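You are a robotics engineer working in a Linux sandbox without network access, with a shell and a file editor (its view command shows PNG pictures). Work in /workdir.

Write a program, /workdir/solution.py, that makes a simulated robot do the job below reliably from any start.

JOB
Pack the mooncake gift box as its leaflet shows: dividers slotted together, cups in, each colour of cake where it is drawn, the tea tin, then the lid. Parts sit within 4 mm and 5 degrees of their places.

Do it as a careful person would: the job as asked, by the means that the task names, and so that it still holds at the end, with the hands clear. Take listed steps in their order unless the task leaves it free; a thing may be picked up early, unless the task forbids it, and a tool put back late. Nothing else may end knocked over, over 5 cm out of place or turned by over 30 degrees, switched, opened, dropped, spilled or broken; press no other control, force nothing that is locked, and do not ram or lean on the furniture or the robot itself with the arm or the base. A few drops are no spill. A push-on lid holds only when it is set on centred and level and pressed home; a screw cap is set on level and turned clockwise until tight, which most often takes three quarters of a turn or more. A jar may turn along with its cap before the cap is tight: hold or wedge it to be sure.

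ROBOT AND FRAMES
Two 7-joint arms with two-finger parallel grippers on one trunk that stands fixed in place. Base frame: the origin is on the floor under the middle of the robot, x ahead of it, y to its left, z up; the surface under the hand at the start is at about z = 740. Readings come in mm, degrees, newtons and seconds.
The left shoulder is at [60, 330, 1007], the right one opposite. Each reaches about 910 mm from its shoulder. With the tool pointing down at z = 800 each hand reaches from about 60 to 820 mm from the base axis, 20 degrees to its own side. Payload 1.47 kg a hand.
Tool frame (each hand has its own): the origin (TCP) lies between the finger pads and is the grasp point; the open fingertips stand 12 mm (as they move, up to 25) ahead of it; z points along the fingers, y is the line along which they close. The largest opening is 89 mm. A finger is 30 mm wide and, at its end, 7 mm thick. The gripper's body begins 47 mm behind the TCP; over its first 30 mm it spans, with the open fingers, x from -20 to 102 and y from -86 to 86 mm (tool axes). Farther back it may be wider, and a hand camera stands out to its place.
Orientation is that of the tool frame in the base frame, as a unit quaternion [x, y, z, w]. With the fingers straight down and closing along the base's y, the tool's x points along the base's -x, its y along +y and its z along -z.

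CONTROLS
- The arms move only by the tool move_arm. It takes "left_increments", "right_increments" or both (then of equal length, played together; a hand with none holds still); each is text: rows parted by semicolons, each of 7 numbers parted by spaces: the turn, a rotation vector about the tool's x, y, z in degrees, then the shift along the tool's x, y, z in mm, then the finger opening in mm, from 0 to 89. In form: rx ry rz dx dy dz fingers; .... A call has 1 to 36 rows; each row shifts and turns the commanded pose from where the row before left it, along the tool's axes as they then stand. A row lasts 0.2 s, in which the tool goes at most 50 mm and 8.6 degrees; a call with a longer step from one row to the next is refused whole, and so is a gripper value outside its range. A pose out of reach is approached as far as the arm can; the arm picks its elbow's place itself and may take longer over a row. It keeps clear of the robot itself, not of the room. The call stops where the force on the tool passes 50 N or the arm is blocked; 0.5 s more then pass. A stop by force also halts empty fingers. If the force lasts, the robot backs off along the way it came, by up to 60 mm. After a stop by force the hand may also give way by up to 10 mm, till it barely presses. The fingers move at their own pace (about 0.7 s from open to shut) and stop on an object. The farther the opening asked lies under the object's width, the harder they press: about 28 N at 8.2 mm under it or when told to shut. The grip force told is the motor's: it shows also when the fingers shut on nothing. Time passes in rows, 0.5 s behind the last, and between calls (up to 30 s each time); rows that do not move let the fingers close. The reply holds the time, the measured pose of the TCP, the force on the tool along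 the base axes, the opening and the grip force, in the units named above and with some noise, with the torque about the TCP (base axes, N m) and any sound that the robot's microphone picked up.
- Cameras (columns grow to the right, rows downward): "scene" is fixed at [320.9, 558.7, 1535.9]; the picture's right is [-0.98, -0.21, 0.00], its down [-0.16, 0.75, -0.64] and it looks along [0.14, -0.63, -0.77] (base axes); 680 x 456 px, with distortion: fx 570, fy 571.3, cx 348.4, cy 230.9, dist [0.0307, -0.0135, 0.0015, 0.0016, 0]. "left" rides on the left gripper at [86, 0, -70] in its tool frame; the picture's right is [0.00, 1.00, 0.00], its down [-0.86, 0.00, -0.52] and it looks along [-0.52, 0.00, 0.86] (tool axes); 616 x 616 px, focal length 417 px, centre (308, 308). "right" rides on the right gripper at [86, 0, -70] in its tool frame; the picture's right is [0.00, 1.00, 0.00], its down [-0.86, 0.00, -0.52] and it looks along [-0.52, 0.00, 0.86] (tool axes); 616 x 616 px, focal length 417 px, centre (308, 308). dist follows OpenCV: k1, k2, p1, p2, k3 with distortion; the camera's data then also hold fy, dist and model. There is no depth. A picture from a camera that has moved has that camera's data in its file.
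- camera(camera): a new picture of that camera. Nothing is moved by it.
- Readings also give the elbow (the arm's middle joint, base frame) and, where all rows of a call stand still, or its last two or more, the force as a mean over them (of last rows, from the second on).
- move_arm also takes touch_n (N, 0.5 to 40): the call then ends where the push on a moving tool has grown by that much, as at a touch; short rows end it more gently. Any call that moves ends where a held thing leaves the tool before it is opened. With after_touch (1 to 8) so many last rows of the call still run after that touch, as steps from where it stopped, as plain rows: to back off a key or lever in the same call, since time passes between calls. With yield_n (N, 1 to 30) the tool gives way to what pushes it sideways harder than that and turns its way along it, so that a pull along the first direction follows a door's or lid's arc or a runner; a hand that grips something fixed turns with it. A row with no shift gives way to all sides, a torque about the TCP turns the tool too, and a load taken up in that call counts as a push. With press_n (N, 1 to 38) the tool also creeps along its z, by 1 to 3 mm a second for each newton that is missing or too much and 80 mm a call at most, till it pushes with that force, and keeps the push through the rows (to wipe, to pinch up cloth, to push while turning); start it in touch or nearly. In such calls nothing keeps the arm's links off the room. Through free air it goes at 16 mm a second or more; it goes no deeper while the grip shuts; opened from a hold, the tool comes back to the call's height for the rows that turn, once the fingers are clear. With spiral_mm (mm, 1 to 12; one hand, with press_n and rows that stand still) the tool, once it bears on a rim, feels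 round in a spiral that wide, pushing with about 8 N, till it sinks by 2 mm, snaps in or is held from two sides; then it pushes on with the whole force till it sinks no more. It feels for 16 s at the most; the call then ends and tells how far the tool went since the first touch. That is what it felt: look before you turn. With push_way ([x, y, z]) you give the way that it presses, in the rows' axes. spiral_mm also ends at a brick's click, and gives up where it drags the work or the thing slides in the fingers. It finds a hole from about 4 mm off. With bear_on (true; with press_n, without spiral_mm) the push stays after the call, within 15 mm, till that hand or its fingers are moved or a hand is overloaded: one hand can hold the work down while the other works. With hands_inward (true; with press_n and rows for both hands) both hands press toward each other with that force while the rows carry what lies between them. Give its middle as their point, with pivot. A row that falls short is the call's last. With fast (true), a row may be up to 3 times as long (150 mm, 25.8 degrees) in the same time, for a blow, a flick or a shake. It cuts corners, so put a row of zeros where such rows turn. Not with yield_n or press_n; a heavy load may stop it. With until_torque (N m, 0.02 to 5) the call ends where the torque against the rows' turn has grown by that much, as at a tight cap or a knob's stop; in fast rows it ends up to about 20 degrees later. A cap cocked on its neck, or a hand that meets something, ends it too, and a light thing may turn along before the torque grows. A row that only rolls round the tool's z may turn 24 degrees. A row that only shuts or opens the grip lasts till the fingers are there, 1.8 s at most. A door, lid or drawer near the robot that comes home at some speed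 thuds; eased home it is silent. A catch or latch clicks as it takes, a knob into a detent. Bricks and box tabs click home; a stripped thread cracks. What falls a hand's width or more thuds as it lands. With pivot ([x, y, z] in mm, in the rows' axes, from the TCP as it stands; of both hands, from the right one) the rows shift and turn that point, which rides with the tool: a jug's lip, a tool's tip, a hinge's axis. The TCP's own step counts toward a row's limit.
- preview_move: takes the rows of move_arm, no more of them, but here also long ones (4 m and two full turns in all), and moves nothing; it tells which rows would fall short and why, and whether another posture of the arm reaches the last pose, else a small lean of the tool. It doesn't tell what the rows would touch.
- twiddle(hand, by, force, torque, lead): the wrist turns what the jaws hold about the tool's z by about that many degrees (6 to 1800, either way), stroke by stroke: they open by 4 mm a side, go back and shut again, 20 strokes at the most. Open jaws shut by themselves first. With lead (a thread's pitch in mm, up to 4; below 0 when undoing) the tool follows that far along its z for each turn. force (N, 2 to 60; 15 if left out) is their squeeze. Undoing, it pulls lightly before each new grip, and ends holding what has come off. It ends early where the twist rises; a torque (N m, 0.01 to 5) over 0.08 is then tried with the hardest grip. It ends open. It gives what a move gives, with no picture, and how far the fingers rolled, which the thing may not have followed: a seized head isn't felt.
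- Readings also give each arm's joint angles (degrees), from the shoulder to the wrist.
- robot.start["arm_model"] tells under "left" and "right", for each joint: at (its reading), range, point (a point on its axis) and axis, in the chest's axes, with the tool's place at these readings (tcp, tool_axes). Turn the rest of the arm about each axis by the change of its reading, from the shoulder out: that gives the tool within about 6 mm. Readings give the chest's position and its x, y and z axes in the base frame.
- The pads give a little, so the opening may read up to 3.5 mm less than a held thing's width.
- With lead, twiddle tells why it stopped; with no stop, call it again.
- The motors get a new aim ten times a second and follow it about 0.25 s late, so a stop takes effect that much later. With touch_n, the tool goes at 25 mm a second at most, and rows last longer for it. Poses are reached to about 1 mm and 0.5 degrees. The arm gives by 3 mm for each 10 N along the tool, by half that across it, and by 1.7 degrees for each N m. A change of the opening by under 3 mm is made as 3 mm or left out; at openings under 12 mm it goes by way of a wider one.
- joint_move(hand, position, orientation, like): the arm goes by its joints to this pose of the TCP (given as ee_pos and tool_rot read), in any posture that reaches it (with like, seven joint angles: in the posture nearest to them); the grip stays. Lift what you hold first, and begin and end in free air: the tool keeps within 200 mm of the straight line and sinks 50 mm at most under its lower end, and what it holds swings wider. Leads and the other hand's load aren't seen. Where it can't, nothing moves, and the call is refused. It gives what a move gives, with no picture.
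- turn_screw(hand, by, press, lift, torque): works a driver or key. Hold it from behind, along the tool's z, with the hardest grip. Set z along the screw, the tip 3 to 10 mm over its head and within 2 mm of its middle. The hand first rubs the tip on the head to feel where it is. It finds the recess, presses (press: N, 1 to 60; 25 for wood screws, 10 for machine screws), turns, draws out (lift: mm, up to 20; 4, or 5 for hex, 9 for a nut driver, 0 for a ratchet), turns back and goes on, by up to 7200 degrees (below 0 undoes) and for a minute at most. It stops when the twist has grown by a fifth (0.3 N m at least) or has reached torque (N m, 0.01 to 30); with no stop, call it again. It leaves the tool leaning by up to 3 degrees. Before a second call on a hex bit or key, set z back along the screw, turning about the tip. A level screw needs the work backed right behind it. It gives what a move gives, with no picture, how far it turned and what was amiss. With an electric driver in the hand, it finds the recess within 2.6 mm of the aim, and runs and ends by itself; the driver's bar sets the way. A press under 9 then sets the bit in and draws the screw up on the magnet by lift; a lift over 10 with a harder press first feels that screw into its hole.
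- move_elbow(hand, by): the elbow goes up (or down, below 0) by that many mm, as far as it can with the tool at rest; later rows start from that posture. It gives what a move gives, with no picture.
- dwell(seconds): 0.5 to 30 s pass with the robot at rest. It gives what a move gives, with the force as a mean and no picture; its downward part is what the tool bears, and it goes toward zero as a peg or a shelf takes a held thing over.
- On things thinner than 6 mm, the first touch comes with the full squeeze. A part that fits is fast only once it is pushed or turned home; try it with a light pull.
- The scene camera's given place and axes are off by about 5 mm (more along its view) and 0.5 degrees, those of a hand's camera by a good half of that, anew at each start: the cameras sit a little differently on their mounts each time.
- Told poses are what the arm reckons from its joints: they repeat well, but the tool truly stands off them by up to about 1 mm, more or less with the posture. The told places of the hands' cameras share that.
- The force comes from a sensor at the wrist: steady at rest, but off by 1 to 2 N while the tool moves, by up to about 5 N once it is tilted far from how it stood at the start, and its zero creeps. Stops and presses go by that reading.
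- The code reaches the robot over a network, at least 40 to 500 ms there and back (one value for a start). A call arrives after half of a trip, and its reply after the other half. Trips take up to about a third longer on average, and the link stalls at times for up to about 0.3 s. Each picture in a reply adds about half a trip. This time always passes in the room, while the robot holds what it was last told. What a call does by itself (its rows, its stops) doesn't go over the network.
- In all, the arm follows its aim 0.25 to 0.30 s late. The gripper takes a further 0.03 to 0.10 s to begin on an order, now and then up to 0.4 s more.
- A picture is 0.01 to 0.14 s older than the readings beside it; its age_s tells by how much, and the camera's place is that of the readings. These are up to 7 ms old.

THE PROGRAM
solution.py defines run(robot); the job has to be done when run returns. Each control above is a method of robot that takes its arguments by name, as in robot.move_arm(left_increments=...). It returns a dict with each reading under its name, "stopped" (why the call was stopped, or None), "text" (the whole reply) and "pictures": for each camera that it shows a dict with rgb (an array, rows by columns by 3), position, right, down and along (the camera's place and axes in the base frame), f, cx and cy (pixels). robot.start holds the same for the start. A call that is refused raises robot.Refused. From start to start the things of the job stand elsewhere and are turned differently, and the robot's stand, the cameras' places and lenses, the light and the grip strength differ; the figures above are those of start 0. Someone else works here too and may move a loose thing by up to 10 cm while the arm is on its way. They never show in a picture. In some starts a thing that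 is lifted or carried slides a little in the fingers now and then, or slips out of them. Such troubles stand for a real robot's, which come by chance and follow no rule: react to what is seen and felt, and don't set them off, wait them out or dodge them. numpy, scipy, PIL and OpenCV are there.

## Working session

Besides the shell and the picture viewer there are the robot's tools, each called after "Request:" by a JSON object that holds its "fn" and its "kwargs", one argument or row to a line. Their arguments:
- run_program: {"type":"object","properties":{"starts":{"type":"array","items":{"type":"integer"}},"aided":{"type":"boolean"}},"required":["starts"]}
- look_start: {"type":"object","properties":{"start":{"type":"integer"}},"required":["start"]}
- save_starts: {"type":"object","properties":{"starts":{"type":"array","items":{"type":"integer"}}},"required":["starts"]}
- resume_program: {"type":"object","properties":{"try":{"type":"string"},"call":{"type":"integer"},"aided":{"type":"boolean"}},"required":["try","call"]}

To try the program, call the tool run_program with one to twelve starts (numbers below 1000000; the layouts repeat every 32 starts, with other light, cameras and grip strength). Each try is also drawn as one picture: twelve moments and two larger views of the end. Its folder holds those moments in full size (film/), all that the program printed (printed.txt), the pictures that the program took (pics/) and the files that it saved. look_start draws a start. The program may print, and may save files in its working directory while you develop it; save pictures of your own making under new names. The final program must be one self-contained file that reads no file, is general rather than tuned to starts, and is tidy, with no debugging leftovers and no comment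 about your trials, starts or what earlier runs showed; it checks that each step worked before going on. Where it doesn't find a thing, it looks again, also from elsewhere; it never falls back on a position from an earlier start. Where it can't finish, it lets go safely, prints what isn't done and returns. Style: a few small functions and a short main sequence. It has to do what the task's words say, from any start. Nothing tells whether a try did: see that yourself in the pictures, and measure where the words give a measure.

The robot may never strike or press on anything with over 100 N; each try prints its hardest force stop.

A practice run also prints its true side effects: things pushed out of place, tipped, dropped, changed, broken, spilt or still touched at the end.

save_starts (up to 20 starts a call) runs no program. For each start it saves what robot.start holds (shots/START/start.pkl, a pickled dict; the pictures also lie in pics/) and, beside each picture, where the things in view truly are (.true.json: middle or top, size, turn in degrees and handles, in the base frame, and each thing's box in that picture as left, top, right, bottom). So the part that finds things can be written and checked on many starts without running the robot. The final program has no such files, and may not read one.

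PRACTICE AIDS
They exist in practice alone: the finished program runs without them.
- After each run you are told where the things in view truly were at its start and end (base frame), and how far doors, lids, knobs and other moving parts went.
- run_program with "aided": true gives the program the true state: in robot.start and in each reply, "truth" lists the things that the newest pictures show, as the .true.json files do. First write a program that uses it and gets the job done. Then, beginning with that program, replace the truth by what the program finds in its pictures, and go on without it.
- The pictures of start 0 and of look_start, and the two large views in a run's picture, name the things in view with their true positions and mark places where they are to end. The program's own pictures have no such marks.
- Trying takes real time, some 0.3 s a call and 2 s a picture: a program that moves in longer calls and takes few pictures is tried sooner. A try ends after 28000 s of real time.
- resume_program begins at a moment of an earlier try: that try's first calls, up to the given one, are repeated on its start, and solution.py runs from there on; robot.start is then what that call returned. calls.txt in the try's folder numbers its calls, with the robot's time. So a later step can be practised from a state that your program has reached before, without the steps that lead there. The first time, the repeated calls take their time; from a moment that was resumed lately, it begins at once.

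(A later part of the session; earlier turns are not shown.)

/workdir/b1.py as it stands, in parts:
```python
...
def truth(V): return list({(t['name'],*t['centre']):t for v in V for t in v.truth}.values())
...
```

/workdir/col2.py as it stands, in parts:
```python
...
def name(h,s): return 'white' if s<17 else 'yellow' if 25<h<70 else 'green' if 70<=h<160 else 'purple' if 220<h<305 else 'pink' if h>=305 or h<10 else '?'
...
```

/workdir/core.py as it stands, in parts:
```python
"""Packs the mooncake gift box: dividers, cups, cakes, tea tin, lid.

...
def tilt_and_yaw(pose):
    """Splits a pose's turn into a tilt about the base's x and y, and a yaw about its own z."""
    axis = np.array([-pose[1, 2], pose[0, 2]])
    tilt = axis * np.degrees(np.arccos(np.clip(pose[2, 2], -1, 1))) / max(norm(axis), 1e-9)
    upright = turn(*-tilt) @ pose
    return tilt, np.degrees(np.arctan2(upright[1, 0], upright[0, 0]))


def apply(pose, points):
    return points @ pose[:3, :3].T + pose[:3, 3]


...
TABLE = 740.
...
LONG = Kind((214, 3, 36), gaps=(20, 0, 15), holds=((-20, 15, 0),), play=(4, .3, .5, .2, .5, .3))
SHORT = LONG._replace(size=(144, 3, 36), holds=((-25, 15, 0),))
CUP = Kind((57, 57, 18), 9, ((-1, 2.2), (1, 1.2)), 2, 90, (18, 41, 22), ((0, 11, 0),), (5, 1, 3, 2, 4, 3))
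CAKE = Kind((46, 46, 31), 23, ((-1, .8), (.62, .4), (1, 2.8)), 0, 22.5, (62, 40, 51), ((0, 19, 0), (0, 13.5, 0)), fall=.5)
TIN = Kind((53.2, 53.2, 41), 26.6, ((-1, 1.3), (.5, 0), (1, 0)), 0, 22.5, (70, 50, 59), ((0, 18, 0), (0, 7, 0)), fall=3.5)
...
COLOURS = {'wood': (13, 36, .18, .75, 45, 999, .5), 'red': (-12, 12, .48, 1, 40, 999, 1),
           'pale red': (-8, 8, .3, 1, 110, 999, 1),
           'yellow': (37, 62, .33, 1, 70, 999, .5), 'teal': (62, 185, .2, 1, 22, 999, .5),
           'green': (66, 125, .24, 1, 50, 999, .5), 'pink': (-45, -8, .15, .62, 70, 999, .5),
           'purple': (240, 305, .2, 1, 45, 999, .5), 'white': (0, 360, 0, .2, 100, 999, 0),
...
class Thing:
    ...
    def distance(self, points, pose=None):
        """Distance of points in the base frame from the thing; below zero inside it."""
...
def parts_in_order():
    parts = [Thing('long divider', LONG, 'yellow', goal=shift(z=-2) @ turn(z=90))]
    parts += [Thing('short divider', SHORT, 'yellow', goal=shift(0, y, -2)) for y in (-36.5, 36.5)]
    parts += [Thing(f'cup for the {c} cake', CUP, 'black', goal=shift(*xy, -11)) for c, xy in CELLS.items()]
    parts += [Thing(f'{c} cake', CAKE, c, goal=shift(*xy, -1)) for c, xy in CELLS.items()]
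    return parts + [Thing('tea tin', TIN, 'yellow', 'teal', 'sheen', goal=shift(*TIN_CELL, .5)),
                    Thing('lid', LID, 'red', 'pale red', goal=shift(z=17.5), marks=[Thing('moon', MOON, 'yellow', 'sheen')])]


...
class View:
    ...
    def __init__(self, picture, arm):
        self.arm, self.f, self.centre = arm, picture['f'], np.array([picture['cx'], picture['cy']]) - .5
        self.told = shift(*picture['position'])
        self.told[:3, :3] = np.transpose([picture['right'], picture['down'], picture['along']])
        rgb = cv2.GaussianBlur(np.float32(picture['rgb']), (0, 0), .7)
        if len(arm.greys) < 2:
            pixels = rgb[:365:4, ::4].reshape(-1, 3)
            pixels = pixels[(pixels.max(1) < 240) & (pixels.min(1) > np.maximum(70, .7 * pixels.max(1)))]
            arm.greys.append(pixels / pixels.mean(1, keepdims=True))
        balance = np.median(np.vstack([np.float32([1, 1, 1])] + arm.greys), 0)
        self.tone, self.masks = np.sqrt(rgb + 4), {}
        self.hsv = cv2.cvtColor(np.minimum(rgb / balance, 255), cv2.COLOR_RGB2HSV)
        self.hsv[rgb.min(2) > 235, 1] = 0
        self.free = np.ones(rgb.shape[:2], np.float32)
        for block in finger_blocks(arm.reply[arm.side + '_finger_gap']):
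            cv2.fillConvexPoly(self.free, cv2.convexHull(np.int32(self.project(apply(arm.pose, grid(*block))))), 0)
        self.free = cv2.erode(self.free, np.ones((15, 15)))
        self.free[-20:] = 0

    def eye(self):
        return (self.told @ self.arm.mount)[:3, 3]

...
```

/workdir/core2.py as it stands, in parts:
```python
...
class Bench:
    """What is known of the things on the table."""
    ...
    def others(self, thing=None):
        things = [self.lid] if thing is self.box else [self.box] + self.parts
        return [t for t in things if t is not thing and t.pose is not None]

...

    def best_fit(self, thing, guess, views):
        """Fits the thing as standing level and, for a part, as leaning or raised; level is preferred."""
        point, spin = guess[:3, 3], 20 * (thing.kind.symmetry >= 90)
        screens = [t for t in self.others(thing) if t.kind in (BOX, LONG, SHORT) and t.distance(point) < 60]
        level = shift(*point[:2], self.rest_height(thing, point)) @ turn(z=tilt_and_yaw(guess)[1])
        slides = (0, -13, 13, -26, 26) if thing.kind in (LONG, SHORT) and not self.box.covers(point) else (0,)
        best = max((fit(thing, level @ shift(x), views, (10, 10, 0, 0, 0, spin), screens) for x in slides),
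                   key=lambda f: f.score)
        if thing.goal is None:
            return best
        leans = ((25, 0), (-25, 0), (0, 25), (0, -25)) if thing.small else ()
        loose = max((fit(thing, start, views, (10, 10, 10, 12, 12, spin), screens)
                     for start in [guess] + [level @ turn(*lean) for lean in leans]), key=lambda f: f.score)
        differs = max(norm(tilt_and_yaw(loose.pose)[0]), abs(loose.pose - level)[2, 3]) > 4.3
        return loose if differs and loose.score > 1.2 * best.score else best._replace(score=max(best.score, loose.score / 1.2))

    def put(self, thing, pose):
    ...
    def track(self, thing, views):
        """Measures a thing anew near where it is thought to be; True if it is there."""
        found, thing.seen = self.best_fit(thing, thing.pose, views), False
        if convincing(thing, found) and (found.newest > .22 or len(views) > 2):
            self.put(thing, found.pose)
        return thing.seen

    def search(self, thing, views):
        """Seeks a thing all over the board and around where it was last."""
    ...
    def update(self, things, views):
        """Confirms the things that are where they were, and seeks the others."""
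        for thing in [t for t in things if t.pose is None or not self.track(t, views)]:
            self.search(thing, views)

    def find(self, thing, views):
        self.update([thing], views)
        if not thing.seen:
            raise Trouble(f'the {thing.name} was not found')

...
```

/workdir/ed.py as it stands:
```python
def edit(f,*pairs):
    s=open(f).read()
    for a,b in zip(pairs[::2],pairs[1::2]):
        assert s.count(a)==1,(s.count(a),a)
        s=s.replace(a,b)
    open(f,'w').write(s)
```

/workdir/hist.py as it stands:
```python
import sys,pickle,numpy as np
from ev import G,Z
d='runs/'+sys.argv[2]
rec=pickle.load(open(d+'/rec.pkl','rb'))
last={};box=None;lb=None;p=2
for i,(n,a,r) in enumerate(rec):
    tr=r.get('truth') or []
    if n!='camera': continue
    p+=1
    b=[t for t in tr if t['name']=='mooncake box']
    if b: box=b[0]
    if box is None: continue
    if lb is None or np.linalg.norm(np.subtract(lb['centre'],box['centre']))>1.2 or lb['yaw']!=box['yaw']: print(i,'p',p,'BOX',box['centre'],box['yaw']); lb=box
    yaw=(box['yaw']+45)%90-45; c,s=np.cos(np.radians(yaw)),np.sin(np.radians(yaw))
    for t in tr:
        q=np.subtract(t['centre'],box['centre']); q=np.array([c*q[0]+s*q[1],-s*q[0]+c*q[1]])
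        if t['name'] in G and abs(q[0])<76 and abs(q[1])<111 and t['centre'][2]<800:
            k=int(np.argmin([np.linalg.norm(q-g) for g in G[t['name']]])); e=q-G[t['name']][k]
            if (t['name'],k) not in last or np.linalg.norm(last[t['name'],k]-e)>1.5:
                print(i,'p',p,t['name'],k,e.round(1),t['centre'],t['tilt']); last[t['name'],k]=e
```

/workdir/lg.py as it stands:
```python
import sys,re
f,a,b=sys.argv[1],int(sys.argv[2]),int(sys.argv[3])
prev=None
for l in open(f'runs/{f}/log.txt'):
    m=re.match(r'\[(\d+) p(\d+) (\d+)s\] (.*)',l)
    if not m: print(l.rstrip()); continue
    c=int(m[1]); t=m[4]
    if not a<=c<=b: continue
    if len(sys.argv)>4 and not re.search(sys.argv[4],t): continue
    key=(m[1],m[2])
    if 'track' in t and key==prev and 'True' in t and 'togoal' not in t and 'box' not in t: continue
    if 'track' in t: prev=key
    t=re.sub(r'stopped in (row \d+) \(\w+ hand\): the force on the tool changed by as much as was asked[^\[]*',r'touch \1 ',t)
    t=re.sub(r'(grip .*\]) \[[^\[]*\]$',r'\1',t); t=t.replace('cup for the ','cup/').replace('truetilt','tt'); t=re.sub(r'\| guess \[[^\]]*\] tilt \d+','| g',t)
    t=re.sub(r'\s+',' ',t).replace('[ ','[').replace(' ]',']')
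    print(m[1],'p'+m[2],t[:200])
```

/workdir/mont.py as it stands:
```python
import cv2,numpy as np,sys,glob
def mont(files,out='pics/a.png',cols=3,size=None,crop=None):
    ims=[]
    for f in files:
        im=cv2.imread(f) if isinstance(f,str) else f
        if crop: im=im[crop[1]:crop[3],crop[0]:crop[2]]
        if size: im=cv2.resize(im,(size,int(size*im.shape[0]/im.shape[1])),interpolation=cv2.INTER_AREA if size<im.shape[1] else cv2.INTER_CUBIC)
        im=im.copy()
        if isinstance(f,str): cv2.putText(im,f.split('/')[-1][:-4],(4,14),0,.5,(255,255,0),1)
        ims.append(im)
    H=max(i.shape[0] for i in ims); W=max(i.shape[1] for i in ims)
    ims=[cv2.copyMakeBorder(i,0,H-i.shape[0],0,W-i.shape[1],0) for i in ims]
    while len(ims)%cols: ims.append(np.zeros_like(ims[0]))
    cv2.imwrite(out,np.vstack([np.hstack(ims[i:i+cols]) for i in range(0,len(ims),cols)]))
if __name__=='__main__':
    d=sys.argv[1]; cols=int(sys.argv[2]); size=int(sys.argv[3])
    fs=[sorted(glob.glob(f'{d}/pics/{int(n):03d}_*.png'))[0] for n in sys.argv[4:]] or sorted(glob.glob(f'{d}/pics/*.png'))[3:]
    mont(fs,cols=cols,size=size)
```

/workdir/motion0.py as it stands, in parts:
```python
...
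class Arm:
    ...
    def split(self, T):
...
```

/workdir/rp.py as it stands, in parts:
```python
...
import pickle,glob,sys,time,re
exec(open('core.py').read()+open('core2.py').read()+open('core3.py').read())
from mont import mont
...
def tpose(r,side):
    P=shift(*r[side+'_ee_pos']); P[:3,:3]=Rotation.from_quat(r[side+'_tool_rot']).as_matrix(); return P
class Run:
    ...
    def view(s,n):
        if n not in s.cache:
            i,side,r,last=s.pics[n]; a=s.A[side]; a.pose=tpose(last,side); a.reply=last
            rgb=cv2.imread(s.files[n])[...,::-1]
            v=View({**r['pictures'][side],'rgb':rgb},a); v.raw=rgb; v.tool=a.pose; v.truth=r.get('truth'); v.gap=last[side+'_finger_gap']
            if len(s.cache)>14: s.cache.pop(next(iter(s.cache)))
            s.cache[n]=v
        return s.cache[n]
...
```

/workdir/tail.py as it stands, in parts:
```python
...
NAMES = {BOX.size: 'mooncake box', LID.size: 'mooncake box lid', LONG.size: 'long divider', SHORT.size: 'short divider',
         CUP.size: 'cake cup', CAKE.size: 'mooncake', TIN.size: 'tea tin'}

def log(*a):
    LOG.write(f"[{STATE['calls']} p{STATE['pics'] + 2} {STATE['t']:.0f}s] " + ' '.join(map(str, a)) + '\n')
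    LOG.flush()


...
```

View /workdir/pics/a.png

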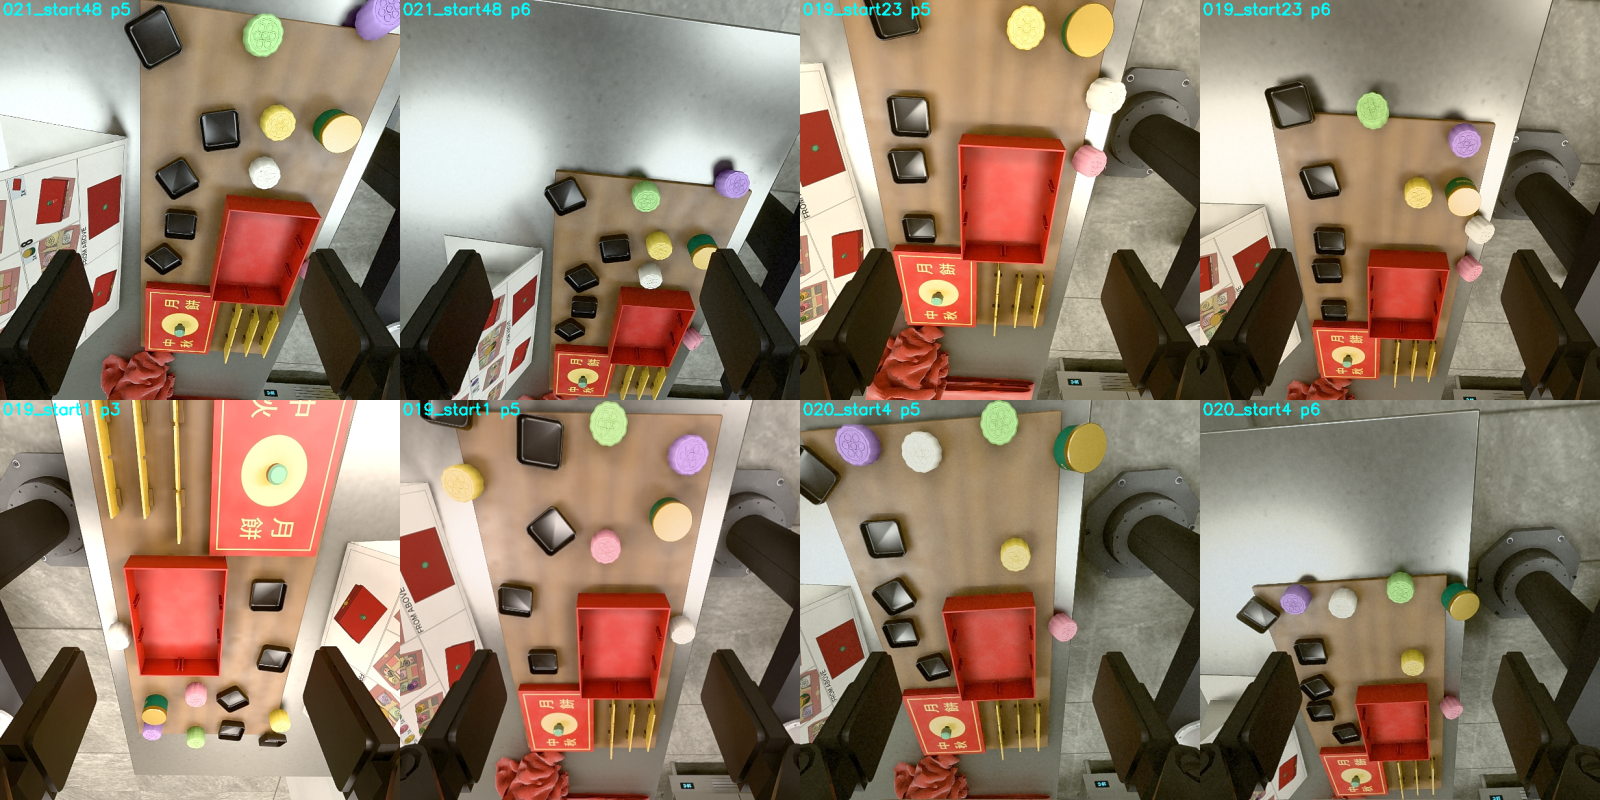

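```bash
cd /workdir && cat > b8.py <<'E'
"""Survey benchmark: every part against the truth."""
from rp import *
NAMES = {LONG.size: 'long divider', SHORT.size: 'short divider', CUP.size: 'cake cup', CAKE.size: 'mooncake', TIN.size: 'tea tin'}
for d in sorted(sum((glob.glob('runs/'+p) for p in sys.argv[1:]),[])):
    R=Run(d[5:]); V=[R.view(n) for n in (3,4,5,6)]; T=[t for n in range(3,12) for t in R.pics[n][2].get('truth') or []]
    M={s:a.mount for s,a in R.A.items()}
    for a in R.A.values(): a.mount=np.eye(4); a.doubt=6
    b=Bench(); b.find(b.board,V); b.update([b.lid],V); b.find(b.box,V)
    for s,a in R.A.items(): a.mount=M[s]; a.doubt=0
    F={}; old=Bench.best_fit
    def bf(s,t,g,v):
        f=old(s,t,g,v); F.setdefault(t,[]).append(f); return f
    Bench.best_fit=bf; b.update(b.parts[:-1],V); Bench.best_fit=old
    out=[]
    for p in b.parts[:-1]:
        if not p.seen: out.append(f'{p.name} MISSING'); continue
        t=min([t for t in T if t['name']==NAMES[p.kind.size]],key=lambda t:norm(p.pose[:3,3]-t['centre'])); e=norm(p.pose[:3,3]-t['centre']); tl=norm(tilt_and_yaw(p.pose)[0])
        me=max(f.score for f in F[p] if norm((f.pose-p.pose)[:3,3])<15); other=max([f.score for f in F[p] if norm((f.pose-p.pose)[:3,3])>15]+[0])
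        out.append(p.name[:3]+' %d'%(100*me)+('/%d'%(100*other) if p.kind in (CAKE,TIN) else '')+(f' !e{e:.0f} t{tl:.0f}/{t["tilt"]}' if e>4 or abs(tl-t['tilt'])>7 else ''))
    print(d[5:],', '.join(out),flush=True)
E
python3 - <<'E'
from ed import edit
edit('core.py',
"""           'yellow': (37, 62, .33, 1, 70, 999, .5), 'teal': (62, 185, .2, 1, 22, 999, .5),
           'green': (66, 125, .24, 1, 50, 999, .5),""","""           'gold': (37, 62, .33, 1, 70, 999, .5), 'teal': (62, 185, .2, 1, 22, 999, .5),
           'green': (75, 130, .2, 1, 50, 999, .5),""",
"'pale red': (-8, 8, .3, 1, 110, 999, 1),","'pale red': (-8, 8, .3, 1, 110, 999, 1), 'yellow': (38, 64, .21, 1, 80, 999, .5),",
"LONG, 'yellow'","LONG, 'gold'","SHORT, 'yellow'","SHORT, 'gold'","TIN, 'yellow'","TIN, 'gold'","MOON, 'yellow'","MOON, 'gold'",
"""np.minimum(rgb / balance, 255), cv2.COLOR_RGB2HSV)
        self.hsv[rgb.min(2) > 235, 1] = 0
""","""np.minimum(rgb / balance, 255 / balance.max()), cv2.COLOR_RGB2HSV)
""")
edit('core2.py',
'''    def best_fit(self''','''    def is_borne(self, thing, pose):
        """Whether the thing would rest on something in this pose, and neither float nor sink in."""
        points = apply(pose, thing.points)
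        gaps = [t.distance(points).min() for t in [self.board] + self.others(thing) if t.seen]
        return abs(min(points[:, 2].min() - TABLE, *gaps)) < 8

    def best_fit(self''',
'''        return loose if differs and loose.score > 1.2 * best.score else best._replace(score=max(best.score, loose.score / 1.2))
''','''        if thing.small and not self.is_borne(thing, loose.pose) or loose.score < 1.2 * best.score:
            return best
        return loose if differs else best._replace(score=loose.score / 1.2)
''',
'''        """Confirms the things that are where they were, and seeks the others."""
        for thing in [t for t in things if t.pose is None or not self.track(t, views)]:
''','''        """Confirms the things that are where they were, and seeks the others, the larger ones first."""
        lost = [thing for thing in things if thing.pose is None or not self.track(thing, views)]
        for thing in sorted(lost, key=lambda t: -t.half.max()):
''')
E
export OMP_NUM_THREADS=1 OPENBLAS_NUM_THREADS=1
(python3 b8.py '021_*' '019_start23' > o1.txt 2>&1 &) ; python3 b8.py '019_start1*' 019_start9 '020_start1?' > o2.txt 2>&1; sleep 25; cat o1.txt o2.txt
```

```text
019_start23 lon 84, sho 80, sho 77, cup 80, cup 78, cup 75, cup 73, cup 38 !e11 t19/16, yel 80/20, pin 76/0, gre 83/21, whi 63/25, pur 68/0, tea 78/44
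021_start4 lon 80, sho 89, sho 88, cup 87, cup 86, cup 83, cup 83, cup 81, yel 87/17, pin 87/12, gre 91/13, whi 78/21, pur 91/16, tea 90/42
021_start44 lon 71, sho 72, sho 71, cup 82, cup 81, cup 78, cup 77, cup 76, yel 77/17, pin 87/13, gre 83/0, whi 84/31, pur 89/9, tea 82/47
021_start46 lon 69, sho 82, sho 81, cup 79, cup 77, cup 76, cup 71, cup 71, yel 77/19, pin 87/16, gre 76/0, whi 75/20, pur 78/10, tea 78/40
021_start47 lon 84, sho 86, sho 81, cup 87, cup 86, cup 86, cup 84, cup 83, yel 91/22, pin 94/13, gre 89/22, whi 80/22, pur 92/16, tea 90/44
021_start48 lon 69, sho 73, sho 71, cup 74, cup 71, cup 69, cup 67, cup 67, yel 66/20, pin 79/10, gre 71/11, whi 63/29, pur 78/22, tea 67/36
021_start49 lon 61 !e6 t0/0, sho 66 !e5 t0/0, sho 64 !e5 t0/0, cup 68, cup 67, cup 65, cup 64, cup 61, yel 66/18, pin 61/0, gre 65/14, whi 63/20, pur 67/0, tea 66/32
021_start50 lon 85, sho 86, sho 81, cup 91, cup 91, cup 89, cup 88, cup 81, yel 88/25, pin 83/8, gre 95/0, whi 90/33, pur 91/22, tea 90/41
019_start1 lon 82, sho 84, sho 82, cup 79, cup 77, cup 77, cup 74, cup 71, yel 84/13, pin 77/17, gre 81/21, whi 47/27, pur 75/0, tea 80/42
019_start10 lon 80, sho 82, sho 79, cup 82, cup 81, cup 81, cup 81, cup 79, yel 82/20, pin 92/13, gre 92/16, whi 76/21, pur 91/14, tea 80/40
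019_start9 lon 84, sho 87, sho 86, cup 86, cup 86, cup 84, cup 80, cup 77, yel 95/24, pin 83/10, gre 94/15, whi 78/33, pur 83/0, tea 89/44
020_start12 lon 68, sho 74, sho 72, cup 85 !e5 t3/0, cup 77, cup 74, cup 73, cup 69, yel 78/10, pin 82/0, gre 79/10, whi 84/28, pur 84/10, tea 81/52
020_start14 lon 85, sho 84, sho 82, cup 90, cup 88, cup 88, cup 87, cup 79, yel 93/16, pin 87/16, gre 84/0, whi 75/28, pur 85/11, tea 93/41
020_start15 lon 81, sho 85, sho 80, cup 86, cup 85, cup 84, cup 84, cup 84, yel 91/23, pin 89/27, gre 90/9, whi 79/20, pur 91/11, tea 85/46
020_start16 lon 84, sho 89, sho 84, cup 89, cup 84, cup 77, cup 75, cup 73, yel 69/25, pin 92/14 !e5 t30/32, gre 76/10, whi 72/21, pur 76/20, tea 71/35
```

```bash
cd /workdir && tail -1 o1.txt; cat > d2.py <<'E'
from rp import *
for name in sys.argv[1:]:
    R=Run(name); D=[]
    for n,(i,side,r,last) in R.pics.items():
        p=r['pictures'][side]; c=apply(tpose(last,side),np.array([86,0,-70.]))
        D.append((norm(c-p['position']),p['age_s']))
    D=np.array(D); print(name,D[:16,0],np.percentile(D[:,0],[50,90,100]),D[:,1].min(),D[:,1].max())
E
python3 d2.py 021_start49 021_start48 021_start50 021_start4 021_start44; for s in 49 48 50; do python3 lg.py 021_start$s 0 150 'calib|rebox' | cut -c1-150; done
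```

```text
021_start50 lon 85, sho 86, sho 81, cup 91, cup 91, cup 89, cup 88, cup 81, yel 88/25, pin 83/8, gre 95/0, whi 90/33, pur 91/22, tea 90/41
021_start49 [0.9 0.8 1.2 1.2 1.6 1.  1.3 1.3 1.4 1.5 0.5 1.  0.9 0.9 1.  1. ] [1.1 1.5 1.8] 0.093 0.129
021_start48 [1.4 0.6 1.1 1.1 1.7 1.2 1.1 1.2 1.  1.2 1.  0.4 0.9 0.7 0.8 0.7] [1.1 1.4 1.7] 0.015 0.049
021_start50 [0.7 0.8 1.4 1.4 1.4 1.3 1.3 0.9 1.5 1.4 0.6 0.6 0.6 0.8 1.  0.7] [1.1 1.4 1.7] 0.02 0.055
021_start4 [0.7 1.1 1.3 1.3 1.2 1.2 1.1 1.2 1.3 1.3 1.  1.1 0.8 0.9 0.7 0.9] [1.1 1.4 1.9] 0.106 0.138
021_start44 [0.5 1.1 1.2 1.4 1.7 1.3 1.3 1.2 1.2 1.4 0.5 1.  0.9 1.  0.8 1. ] [1.2 1.5 2.2] 0.015 0.048
23 p12  calib 0.96/0.94 [-2. -1.2 2.9] [-0. 0.1 -0.2] [491.3 17.3 776.] tilt 0 ERR [0.3 0.3 0.] tt 0 dyaw -0.2
23 p12  calib 0.93/0.90 [-0.1 -0.6 -0.4] [-0.2 0.1 -0.2] [491.2 17.4 776.] tilt 0 ERR [0.2 0.4 0.] tt 0 dyaw 0.1
37 p18  calib 0.95/0.91 [-1.3 -2.2 -0.2] [0.1 0.2 -0.1] [491.8 16.9 776.] tilt 0 ERR [0.8 -0.1 0.] tt 0 dyaw 0.2
37 p18  calib 0.89/0.80 [-0.6 -0.4 -0.3] [-0.1 0.2 -0.2] [491.8 17.3 776.] tilt 0 ERR [0.8 0.3 0.] tt 0 dyaw 0.4
64 p26  rebox 0.87/0.83 [-0.4 -0.6] [491.4 16.7 776.] tilt 0 ERR [0.4 -0.3 0.] tt 0 dyaw 0.3
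95 p34  rebox 0.86/0.84 [-0.1 -0.2] [491.3 16.5 776.] tilt 0 ERR [0.3 -0.5 0.] tt 0 dyaw 0.4
132 p42  rebox 0.89/0.88 [-0.2 0.6] [491.1 17.1 776.] tilt 0 ERR [0.1 -0.9 0.] tt 0 dyaw 0.4
23 p12  calib 0.96/0.94 [0.8 0.6 2.9] [0. 0.1 -0.] [469.1 19.5 776.] tilt 0 ERR [-0.9 0.5 0.] tt 0 dyaw 0.6
23 p12  calib 0.92/0.91 [-0.2 0.1 -0.2] [0. 0. 0.1] [469.2 19.5 776.] tilt 0 ERR [-0.8 0.5 0.] tt 0 dyaw 0.6
37 p18  calib 0.97/0.95 [0.4 2. 5.4] [-0.2 -0.1 -0.1] [470.7 18.7 776.] tilt 0 ERR [0.7 -0.3 0.] tt 0 dyaw 0.7
37 p18  calib 0.93/0.92 [0.2 -0.6 -0.5] [-0.2 -0. -0.1] [470.7 18.7 776.] tilt 0 ERR [0.7 -0.3 0.] tt 0 dyaw 0.8
64 p26  rebox 0.94/0.93 [0.8 -0.4] [471.5 18.3 776.] tilt 0 ERR [0.5 -0.7 0.] tt 0 dyaw 0.8
92 p34  rebox 0.93/0.90 [-0.3 -0.5] [471.3 17.8 776.] tilt 0 ERR [1.3 -1.2 0.] tt 0 dyaw -0.1
120 p42  rebox 0.93/0.89 [-0.1 -0.4] [471.1 17.4 776.] tilt 0 ERR [1.1 -0.6 0.] tt 0 dyaw 0.1
148 p50  rebox 0.94/0.93 [0. -0.2] [471.2 17.2 776.] tilt 0 ERR [1.2 -0.8 0.] tt 0 dyaw 0.1
23 p12  calib 0.95/0.94 [-0.5 -0.7 -0.9] [0.2 0. -0.] [455.6 -50.5 776.] tilt 0 ERR [-0.4 -0.5 0.] tt 0 dyaw 0.1
23 p12  calib 0.90/0.89 [-0.1 0.2 -0.4] [0. -0. 0.1] [455.6 -50.4 776.] tilt 0 ERR [-0.4 -0.4 0.] tt 0 dyaw -0.0
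37 p18  calib 0.96/0.94 [-1.1 0. 0.6] [0.1 0.1 0.] [455.3 -50.3 776.] tilt 0 ERR [-0.7 -0.3 0.] tt 0 dyaw 0.1
37 p18  calib 0.93/0.91 [-0.2 0.2 -0.2] [0.1 0. 0.1] [455.3 -50.2 776.] tilt 0 ERR [-0.7 -0.2 0.] tt 0 dyaw -0.0
67 p26  rebox 0.94/0.92 [-0. -0.1] [455.3 -50.3 776.] tilt 0 ERR [-0.7 -0.3 0.] tt 0 dyaw -0.0
97 p34  rebox 0.94/0.90 [-0. -0.3] [455.3 -50.6 776.] tilt 0 ERR [-0.7 -0.6 0.] tt 0 dyaw 0.1
128 p42  rebox 0.94/0.90 [-0.1 0.] [455.2 -50.6 776.] tilt 0 ERR [-0.8 -0.6 0.] tt 0 dyaw 0.1
```

```bash
cd /workdir && cat > d2.py <<'E'
from rp import *
np.set_printoptions(precision=2)
for name in sys.argv[1:]:
    R=Run(name); D=[]
    for n,(i,side,r,last) in R.pics.items():
        p=r['pictures'][side]; D.append(apply(inv(tpose(last,side)),p['position']))
    D=np.array(D); print(name,D.mean(0),D.std(0),list(r.keys()))
E
python3 d2.py 021_start49 021_start48 021_start44; sleep 20; tail -1 o1.txt;  python3 lg.py 021_start49 0 40 'search' | cut -c1-100; python3 hist.py none 021_start50 | tail -8;  python3 lg.py 021_start50 380 440 | cut -c1-170; python3 hist.py none 021_start4 | tail -14
```

```text
021_start49 [ 85.61   0.66 -70.63] [0.3  0.24 0.41] ['stopped', 'text', 'taken', 'truth', 'pictures']
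021_start48 [ 85.67   0.65 -70.66] [0.29 0.23 0.42] ['stopped', 'text', 'taken', 'truth', 'pictures']
021_start44 [ 85.65   0.66 -70.71] [0.34 0.29 0.43] ['stopped', 'text', 'taken', 'truth', 'pictures']
021_start51 lon 69, sho 73, sho 72, cup 85, cup 79, cup 73, cup 73, cup 63, yel 74/16, pin 63/0, gre 74/14, whi 72/27, pur 72/15, tea 71/41
11 p6  search board [546.4 17.9 746.] 0
11 p6  search lid [610.2 255.3 761.5] 0
11 p6  search box [491.5 14.5 776.] 0
37 p18  search long divider [483.9 261.3 770.] 0
37 p18  search short divider [438.8 258.9 770.] 0
37 p18  search short divider [393.7 257.3 770.] 0
37 p18  search cup/yellow cake [648.9 92.8 761.] 0
37 p18  search cup/pink cake [635.7 -7. 761.] 0
37 p18  search cup/green cake [638.1 -195.3 761.] 0
37 p18  search cup/white cake [628.9 -103.4 761.] 0
37 p18  search cup/purple cake [694.2 -329.5 761.] 0
37 p18  search yellow cake [547. -228.8 767.5] 0
37 p18  search pink cake [438.6 -151.2 767.5] 0
37 p18  search green cake [568.1 -304.1 767.5] 0
37 p18  search white cake [523.4 -146.4 767.5] 0
37 p18  search purple cake [400.4 -317.9 767.5] 0
37 p18  search tea tin [443. -231.4 772.5] 0
268 p 81 cake cup 4 [-1.8  0. ] [417.0, 23.0, 765.0] 0
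295 p 89 mooncake 0 [-1.2  0. ] [492.0, -123.0, 775.0] 0
324 p 97 mooncake 1 [-0.2  0. ] [493.0, -50.0, 775.0] 0
353 p 105 mooncake 2 [-0.2  1. ] [493.0, 24.0, 775.0] 0
381 p 113 mooncake 3 [-0.8  0. ] [418.0, -123.0, 775.0] 0
413 p 121 BOX [454.0, -49.0, 776.0] -90.0
413 p 121 mooncake 4 [-2.8  2. ] [414.0, 26.0, 775.0] 0
450 p 132 tea tin 0 [1.2 1. ] [418.0, -48.0, 776.0] 0
389 p117  rebox 0.94/0.90 [-0.1 0.] [455.3 -50.5 776.] tilt 0 ERR [-0.7 -0.5 0.] tt 0 dyaw 0.2
389 p117  track white cake True 0.70/0.72/0.67 [417.6 -124.9 777.5] tilt 22 ERR [-0.4 -1.9 2.5] tt 0 togoal [-0.7 -1.4 2.5]
389 p117 PACKED white cake
393 p119  track purple cake True 0.87/0.86/0.85 [383.1 -430.8 764.9] tilt 31 ERR [-0.9 0.2 0.9] tt 29
393 p119 PLAN purple cake right lean 0 [-35.8 328.5 338.7] [44.6 270.6 428.2] to [417.8 22.4 775.5]
398 p119  grip 40 (2.2s): 41.9 6.8 [383.7 -444.2 787.3] [-0.4, -0.6, 0.7]
401 p120  held purple cake 0.69 moved [3.9 0.1 -3.] [0.1 -2. 0.] [420.3 19.5 848.8] tilt 2 ERR [1.3 -1.5 -0.2] tt 13 | g ERR [-1.6 1.3 2.7] tt 13
401 p120  hoverbox 1.00/0.66 [455.5 -50. 776.] tilt 0 ERR [-0.5 -0. 0.] tt 0 dyaw 0.1
410 p120  grip 51 (1.4s): 51.1 0.0 [417. 23.9 804.3] [0.3, -1.3, 0.0]
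421 p125  rebox 0.95/0.91 [-1.3 1.6] [454. -48.9 776.] tilt 0 ERR [-0. 0.1 0.] tt 0 dyaw 0.4
421 p125  track purple cake True 0.65/0.62/0.62 [414.9 25.4 775.] tilt 0 ERR [0.9 -0.6 0.] tt 0 togoal [-1.2 1.6 0.]
421 p125 PACKED purple cake
428 p128  rebox 0.94/0.90 [0.1 0.2] [454. -48.8 776.] tilt 0 ERR [0. 0.2 0.] tt 0 dyaw 0.4
430 p128  grip 89 (1.3s): 88.7 0.1 [254.2 -330.7 891.6] [-0.3, 0.2, 0.1]
433 p130  track tea tin True 0.88/0.88/0.86 [325.6 -322.8 768.2] tilt 22 ERR [-0.4 -0.8 0.2] tt 22
433 p130 PLAN tea tin left lean 0 [-76.4 324. 600.6] [-46.7 249.6 447.8] to [416.8 -49. 780.]
439 p130  grip 50 (1.6s): 54.0 18.1 [312.6 -324.3 800.6] [-0.8, 0.2, 2.3]
78 p 30 long divider 0 [-1.   0.1] [592.0, 8.0, 774.0] 0
106 p 38 short divider 0 [-0.9  0.5] [594.0, -28.0, 774.0] 0
141 p 46 short divider 1 [-1.1  0.6] [590.0, 46.0, 774.0] 0
176 p 57 cake cup 0 [-1.  0.] [633.0, -62.0, 765.0] 0
204 p 65 cake cup 1 [-2.2 -0.8] [628.0, 10.0, 765.0] 0
244 p 76 cake cup 2 [-1.4 -0.8] [625.0, 83.0, 765.0] 0
283 p 87 cake cup 3 [-1.6 -0.1] [558.0, -66.0, 765.0] 0
314 p 95 cake cup 4 [-4.  -0.7] [548.0, 79.0, 765.0] 0
344 p 103 mooncake 0 [-1.  0.] [633.0, -62.0, 775.0] 0
375 p 111 mooncake 1 [-1.2 -0.9] [629.0, 10.0, 775.0] 0
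514 p 154 mooncake 2 [-0.5 -1.8] [626.0, 82.0, 775.0] 0
554 p 165 mooncake 3 [ 0.4 -0.2] [560.0, -66.0, 775.0] 0
612 p 181 mooncake 4 [-1.   0.1] [551.0, 80.0, 775.0] 0
639 p 189 tea tin 0 [-1.9 -1. ] [554.0, 6.0, 776.0] 0
```

```bash
cd /workdir && cat > st.py <<'E'
import re,glob,sys,numpy as np
np.set_printoptions(suppress=True,precision=1,linewidth=200)
from collections import defaultdict
S=defaultdict(list)
for f in sorted(glob.glob(f'runs/{sys.argv[1]}/log.txt')):
    prev=None
    for l in open(f):
        m=re.search(r'track (.*?) (True|False) ([\d.]+)/([\d.]+)/([\d.]+) .*?tilt (\d+)(?: ERR \[(.*?)\])?.*togoal \[(.*?)\]',l)
        if m and 'rebox' in prev:
            k='cup' if 'cup' in m[1] else 'cake' if 'cake' in m[1] else m[1]
            e,g=(np.array([float(x) for x in (m[i] or '0 0 0').split()]) for i in (7,8))
            S[k].append([np.linalg.norm(e[:2]),np.linalg.norm(g[:2]),np.linalg.norm((g-e)[:2]),float(m[3])*100,float(m[5])*100])
            if np.linalg.norm(g)>2.3 or np.linalg.norm(e)>2.3 or int(m[6])>3 or m[2]=='False': print(f[5:-8],re.sub(r'\s+',' ',l))
        prev=l
for k,a in S.items():
    a=np.array(a); print(k,len(a),'err',np.percentile(a[:,0],[50,90,100]),'togoal',np.percentile(a[:,1],[50,90,100]),'true',np.percentile(a[:,2],[50,90,100]),'score',np.percentile(a[:,3],[0,50]),a[:,4].min())
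E
python3 st.py '021_*'; python3 lg.py 021_start4 296 324 | cut -c1-170;  python3 lg.py 021_start4 383 524 'PLAN|green|TROU' | cut -c1-170
```

```text
021_start4 [62 p26 133s] track long divider True 0.85/0.76/0.75 [594. 4.3 774. ] tilt 0 ERR [ 1. -3.7 0. ] truetilt 0 dyaw 0.3 togoal [-3.5 -0.9 0. ] 
021_start4 [322 p99 577s] track cup for the purple cake True 0.82/0.81/0.78 [548.4 78.3 765. ] tilt 0 ERR [ 0.4 -0.7 0. ] truetilt 0 dyaw 0.1 togoal [-2.7 -0.9 0. ] 
021_start4 [522 p158 969s] track green cake True 0.67/0.69/0.63 [627.7 83.4 777.1] tilt 9 ERR [1.7 1.4 2.1] truetilt 0 togoal [1. 0.2 2.1] 
021_start44 [357 p111 746s] track yellow cake True 0.73/0.74/0.72 [ 582.1 -124.7 777.4] tilt 13 ERR [0.1 2.3 2.4] truetilt 0 togoal [-1. 0.7 2.4] 
021_start44 [447 p135 920s] track white cake True 0.70/0.72/0.66 [ 508. -129.3 777.4] tilt 7 ERR [-1. 0.7 2.4] truetilt 0 togoal [-0.8 -0.1 2.4] 
021_start46 [337 p101 712s] track pink cake True 0.62/0.60/0.58 [575.2 -4.3 775. ] tilt 0 ERR [ 1.2 -0.3 0. ] truetilt 0 togoal [ 2.2 -0.7 0. ] 
021_start46 [401 p117 840s] track white cake True 0.72/0.79/0.65 [491.1 -67.6 777.8] tilt 7 ERR [ 0.1 -0.6 2.8] truetilt 0 togoal [-0.3 0. 2.8] 
021_start47 [343 p104 617s] track pink cake True 0.62/0.59/0.57 [508.4 12.5 777.4] tilt 21 ERR [-0.6 -2.5 2.4] truetilt 0 togoal [ 0.1 -0.9 2.4] 
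021_start47 [406 p123 729s] track white cake True 0.73/0.77/0.67 [431.8 -57.7 776.9] tilt 10 ERR [ 0.8 -0.7 1.9] truetilt 0 togoal [0.1 0.1 1.9] 
021_start48 [120 p42 245s] track short divider True 0.76/0.57/0.62 [476.2 54.2 774. ] tilt 0 ERR [ 2.2 -0.8 0. ] truetilt 0 dyaw 0.5 togoal [1.3 0.7 0. ] 
021_start48 [391 p117 731s] track white cake True 0.69/0.78/0.63 [425.4 -50.2 777.8] tilt 6 ERR [ 0.4 -0.2 2.8] truetilt 0 togoal [0.6 0.1 2.8] 
021_start49 [400 p117 709s] track white cake True 0.70/0.74/0.67 [458.2 -58.1 777.7] tilt 8 ERR [-0.8 -0.1 2.7] truetilt 0 togoal [ 0.7 -1.3 2.7] 
021_start50 [389 p117 686s] track white cake True 0.70/0.72/0.67 [ 417.6 -124.9 777.5] tilt 22 ERR [-0.4 -1.9 2.5] truetilt 0 togoal [-0.7 -1.4 2.5] 
long divider 9 err [0.7 1.7 3.8] togoal [0.7 1.5 3.6] true [1.2 2.4 5.3] score [78. 81.] 60.0
short divider 16 err [1.2 2.1 2.3] togoal [1.  2.  2.2] true [0.9 1.6 1.9] score [46.  73.5] 45.0
cup 40 err [0.7 1.1 1.3] togoal [0.6 1.5 2.8] true [0.8 1.9 3.1] score [72. 83.] 69.0
cake 35 err [1.  1.8 2.6] togoal [0.9 1.9 2.3] true [1.1 1.9 3. ] score [58. 67.] 55.00000000000001
tea tin 7 err [0.6 1.1 1.2] togoal [1.  1.3 1.5] true [1.1 1.8 2. ] score [51. 64.] 51.0
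301 p93  grip 41 (1.5s): 41.2 0.0 [757. -25.4 785.1] [-0.2, 0.1, 0.2]
304 p94  held cup/purple cake 0.63 moved [1.4 -0.2 2.1] [0.1 -0.2 -0.] [549.8 80.7 844.4] tilt 0 ERR [0.8 -0.3 0.4] tt 1 dyaw -0.1 | g ERR [2.2 -0.4 -1.7] tt 1 dyaw -0.1
304 p94  hoverbox 0.77/0.65 [592.4 8.1 776.] tilt 0 ERR [-0.6 -0.9 0.] tt 0 dyaw -0.1
311 p94  grip 22 (1.6s): 21.6 0.4 [542.6 78.8 788.9] [-0.2, 0.0, 1.2]
322 p99  rebox 0.93/0.90 [-0.3 0.1] [592. 8.3 776.] tilt 0 ERR [-1. -0.7 0.] tt 0 dyaw -0.0
322 p99  track cup/purple cake True 0.82/0.81/0.78 [548.4 78.3 765.] tilt 0 ERR [0.4 -0.7 0.] tt 0 dyaw 0.1 togoal [-2.7 -0.9 0.]
322 p99 PACKED cup/purple cake
387 p117  track green cake True 0.83/0.87/0.80 [579.3 -353.3 767.5] tilt 0 ERR [-0.7 -0.3 0.5] tt 0
387 p117 PLAN green cake right lean 0 [-2.6 272.6 444.7] [16.5 253.5 408.7] to [523.6 -192.2 768.]
395 p118  held green cake 0.88 moved [0.9 -0.3 -0.9] [-0.1 -1.3 -0.] [523.1 -192.6 843.7] tilt 1 ERR [-0.9 -0.6 -1.3] tt 0 | g ERR [-0.6 0.3 -0.5] tt 0
412 p123  track green cake True 0.85/0.83/0.84 [523.7 -191.8 767.5] tilt 0 ERR [-0.3 0.2 0.5] tt 0
423 p128  track green cake True 0.75/0.78/0.71 [524.5 -193.4 767.5] tilt 0 ERR [0.5 -1.4 0.5] tt 0
435 p133  track green cake True 0.83/0.87/0.81 [524. -192.2 767.5] tilt 0 ERR [0. -0.2 0.5] tt 0
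435 p133 PLAN green cake right lean 0 [16.5 73.6 409.] [16.5 73.5 408.7] to [523.6 -192.2 768.]
441 p134  held green cake 0.90 moved [1.6 -0.2 -0.2] [-0.1 -1.7 0.] [523.8 -190.6 845.] tilt 2 ERR [-0.2 0.4 -1.] tt 0 | g ERR [-0.4 -1.3 -0.8] tt 0
459 p139  track green cake True 0.86/0.83/0.84 [524.1 -191.5 767.5] tilt 0 ERR [0.1 -0.5 0.5] tt 0
470 p144  track green cake True 0.82/0.88/0.80 [524.9 -192. 767.5] tilt 0 ERR [0.9 -1. 0.5] tt 0
470 p144 PLAN green cake left lean 0 [-48.3 318. 623.7] [-48.4 318.4 623.] to [523.6 -192.2 768.]
477 p145  held green cake 0.88 moved [0.7 -0.3 -1.4] [-0.1 -1.2 0.] [523.3 -193.1 843.1] tilt 1 ERR [0.3 -1.1 -0.9] tt 0 | g ERR [0.5 -0.3 0.5] tt 0
495 p150  track green cake True 0.79/0.73/0.77 [523.2 -191.8 767.5] tilt 0 ERR [0.2 -0.8 0.5] tt 0
499 p152  track green cake True 0.74/0.80/0.68 [524. -191.5 767.5] tilt 0 ERR [1. -0.5 0.5] tt 0
499 p152 PLAN green cake left lean 0 [-48.3 93.5 622.9] [-23.5 71.5 543.7] to [626.6 83.1 775.5]
505 p153  held green cake 0.81 moved [-0. -0.3 -0.7] [-0.2 -1.2 -0.] [626.4 83.8 851.5] tilt 1 ERR [1.4 -0.2 -0.5] tt 0 | g ERR [1.1 0. 0.2] tt 0
522 p158  track green cake True 0.67/0.69/0.63 [627.7 83.4 777.1] tilt 9 ERR [1.7 1.4 2.1] tt 0 togoal [1. 0.2 2.1]
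522 p158 PACKED green cake
```

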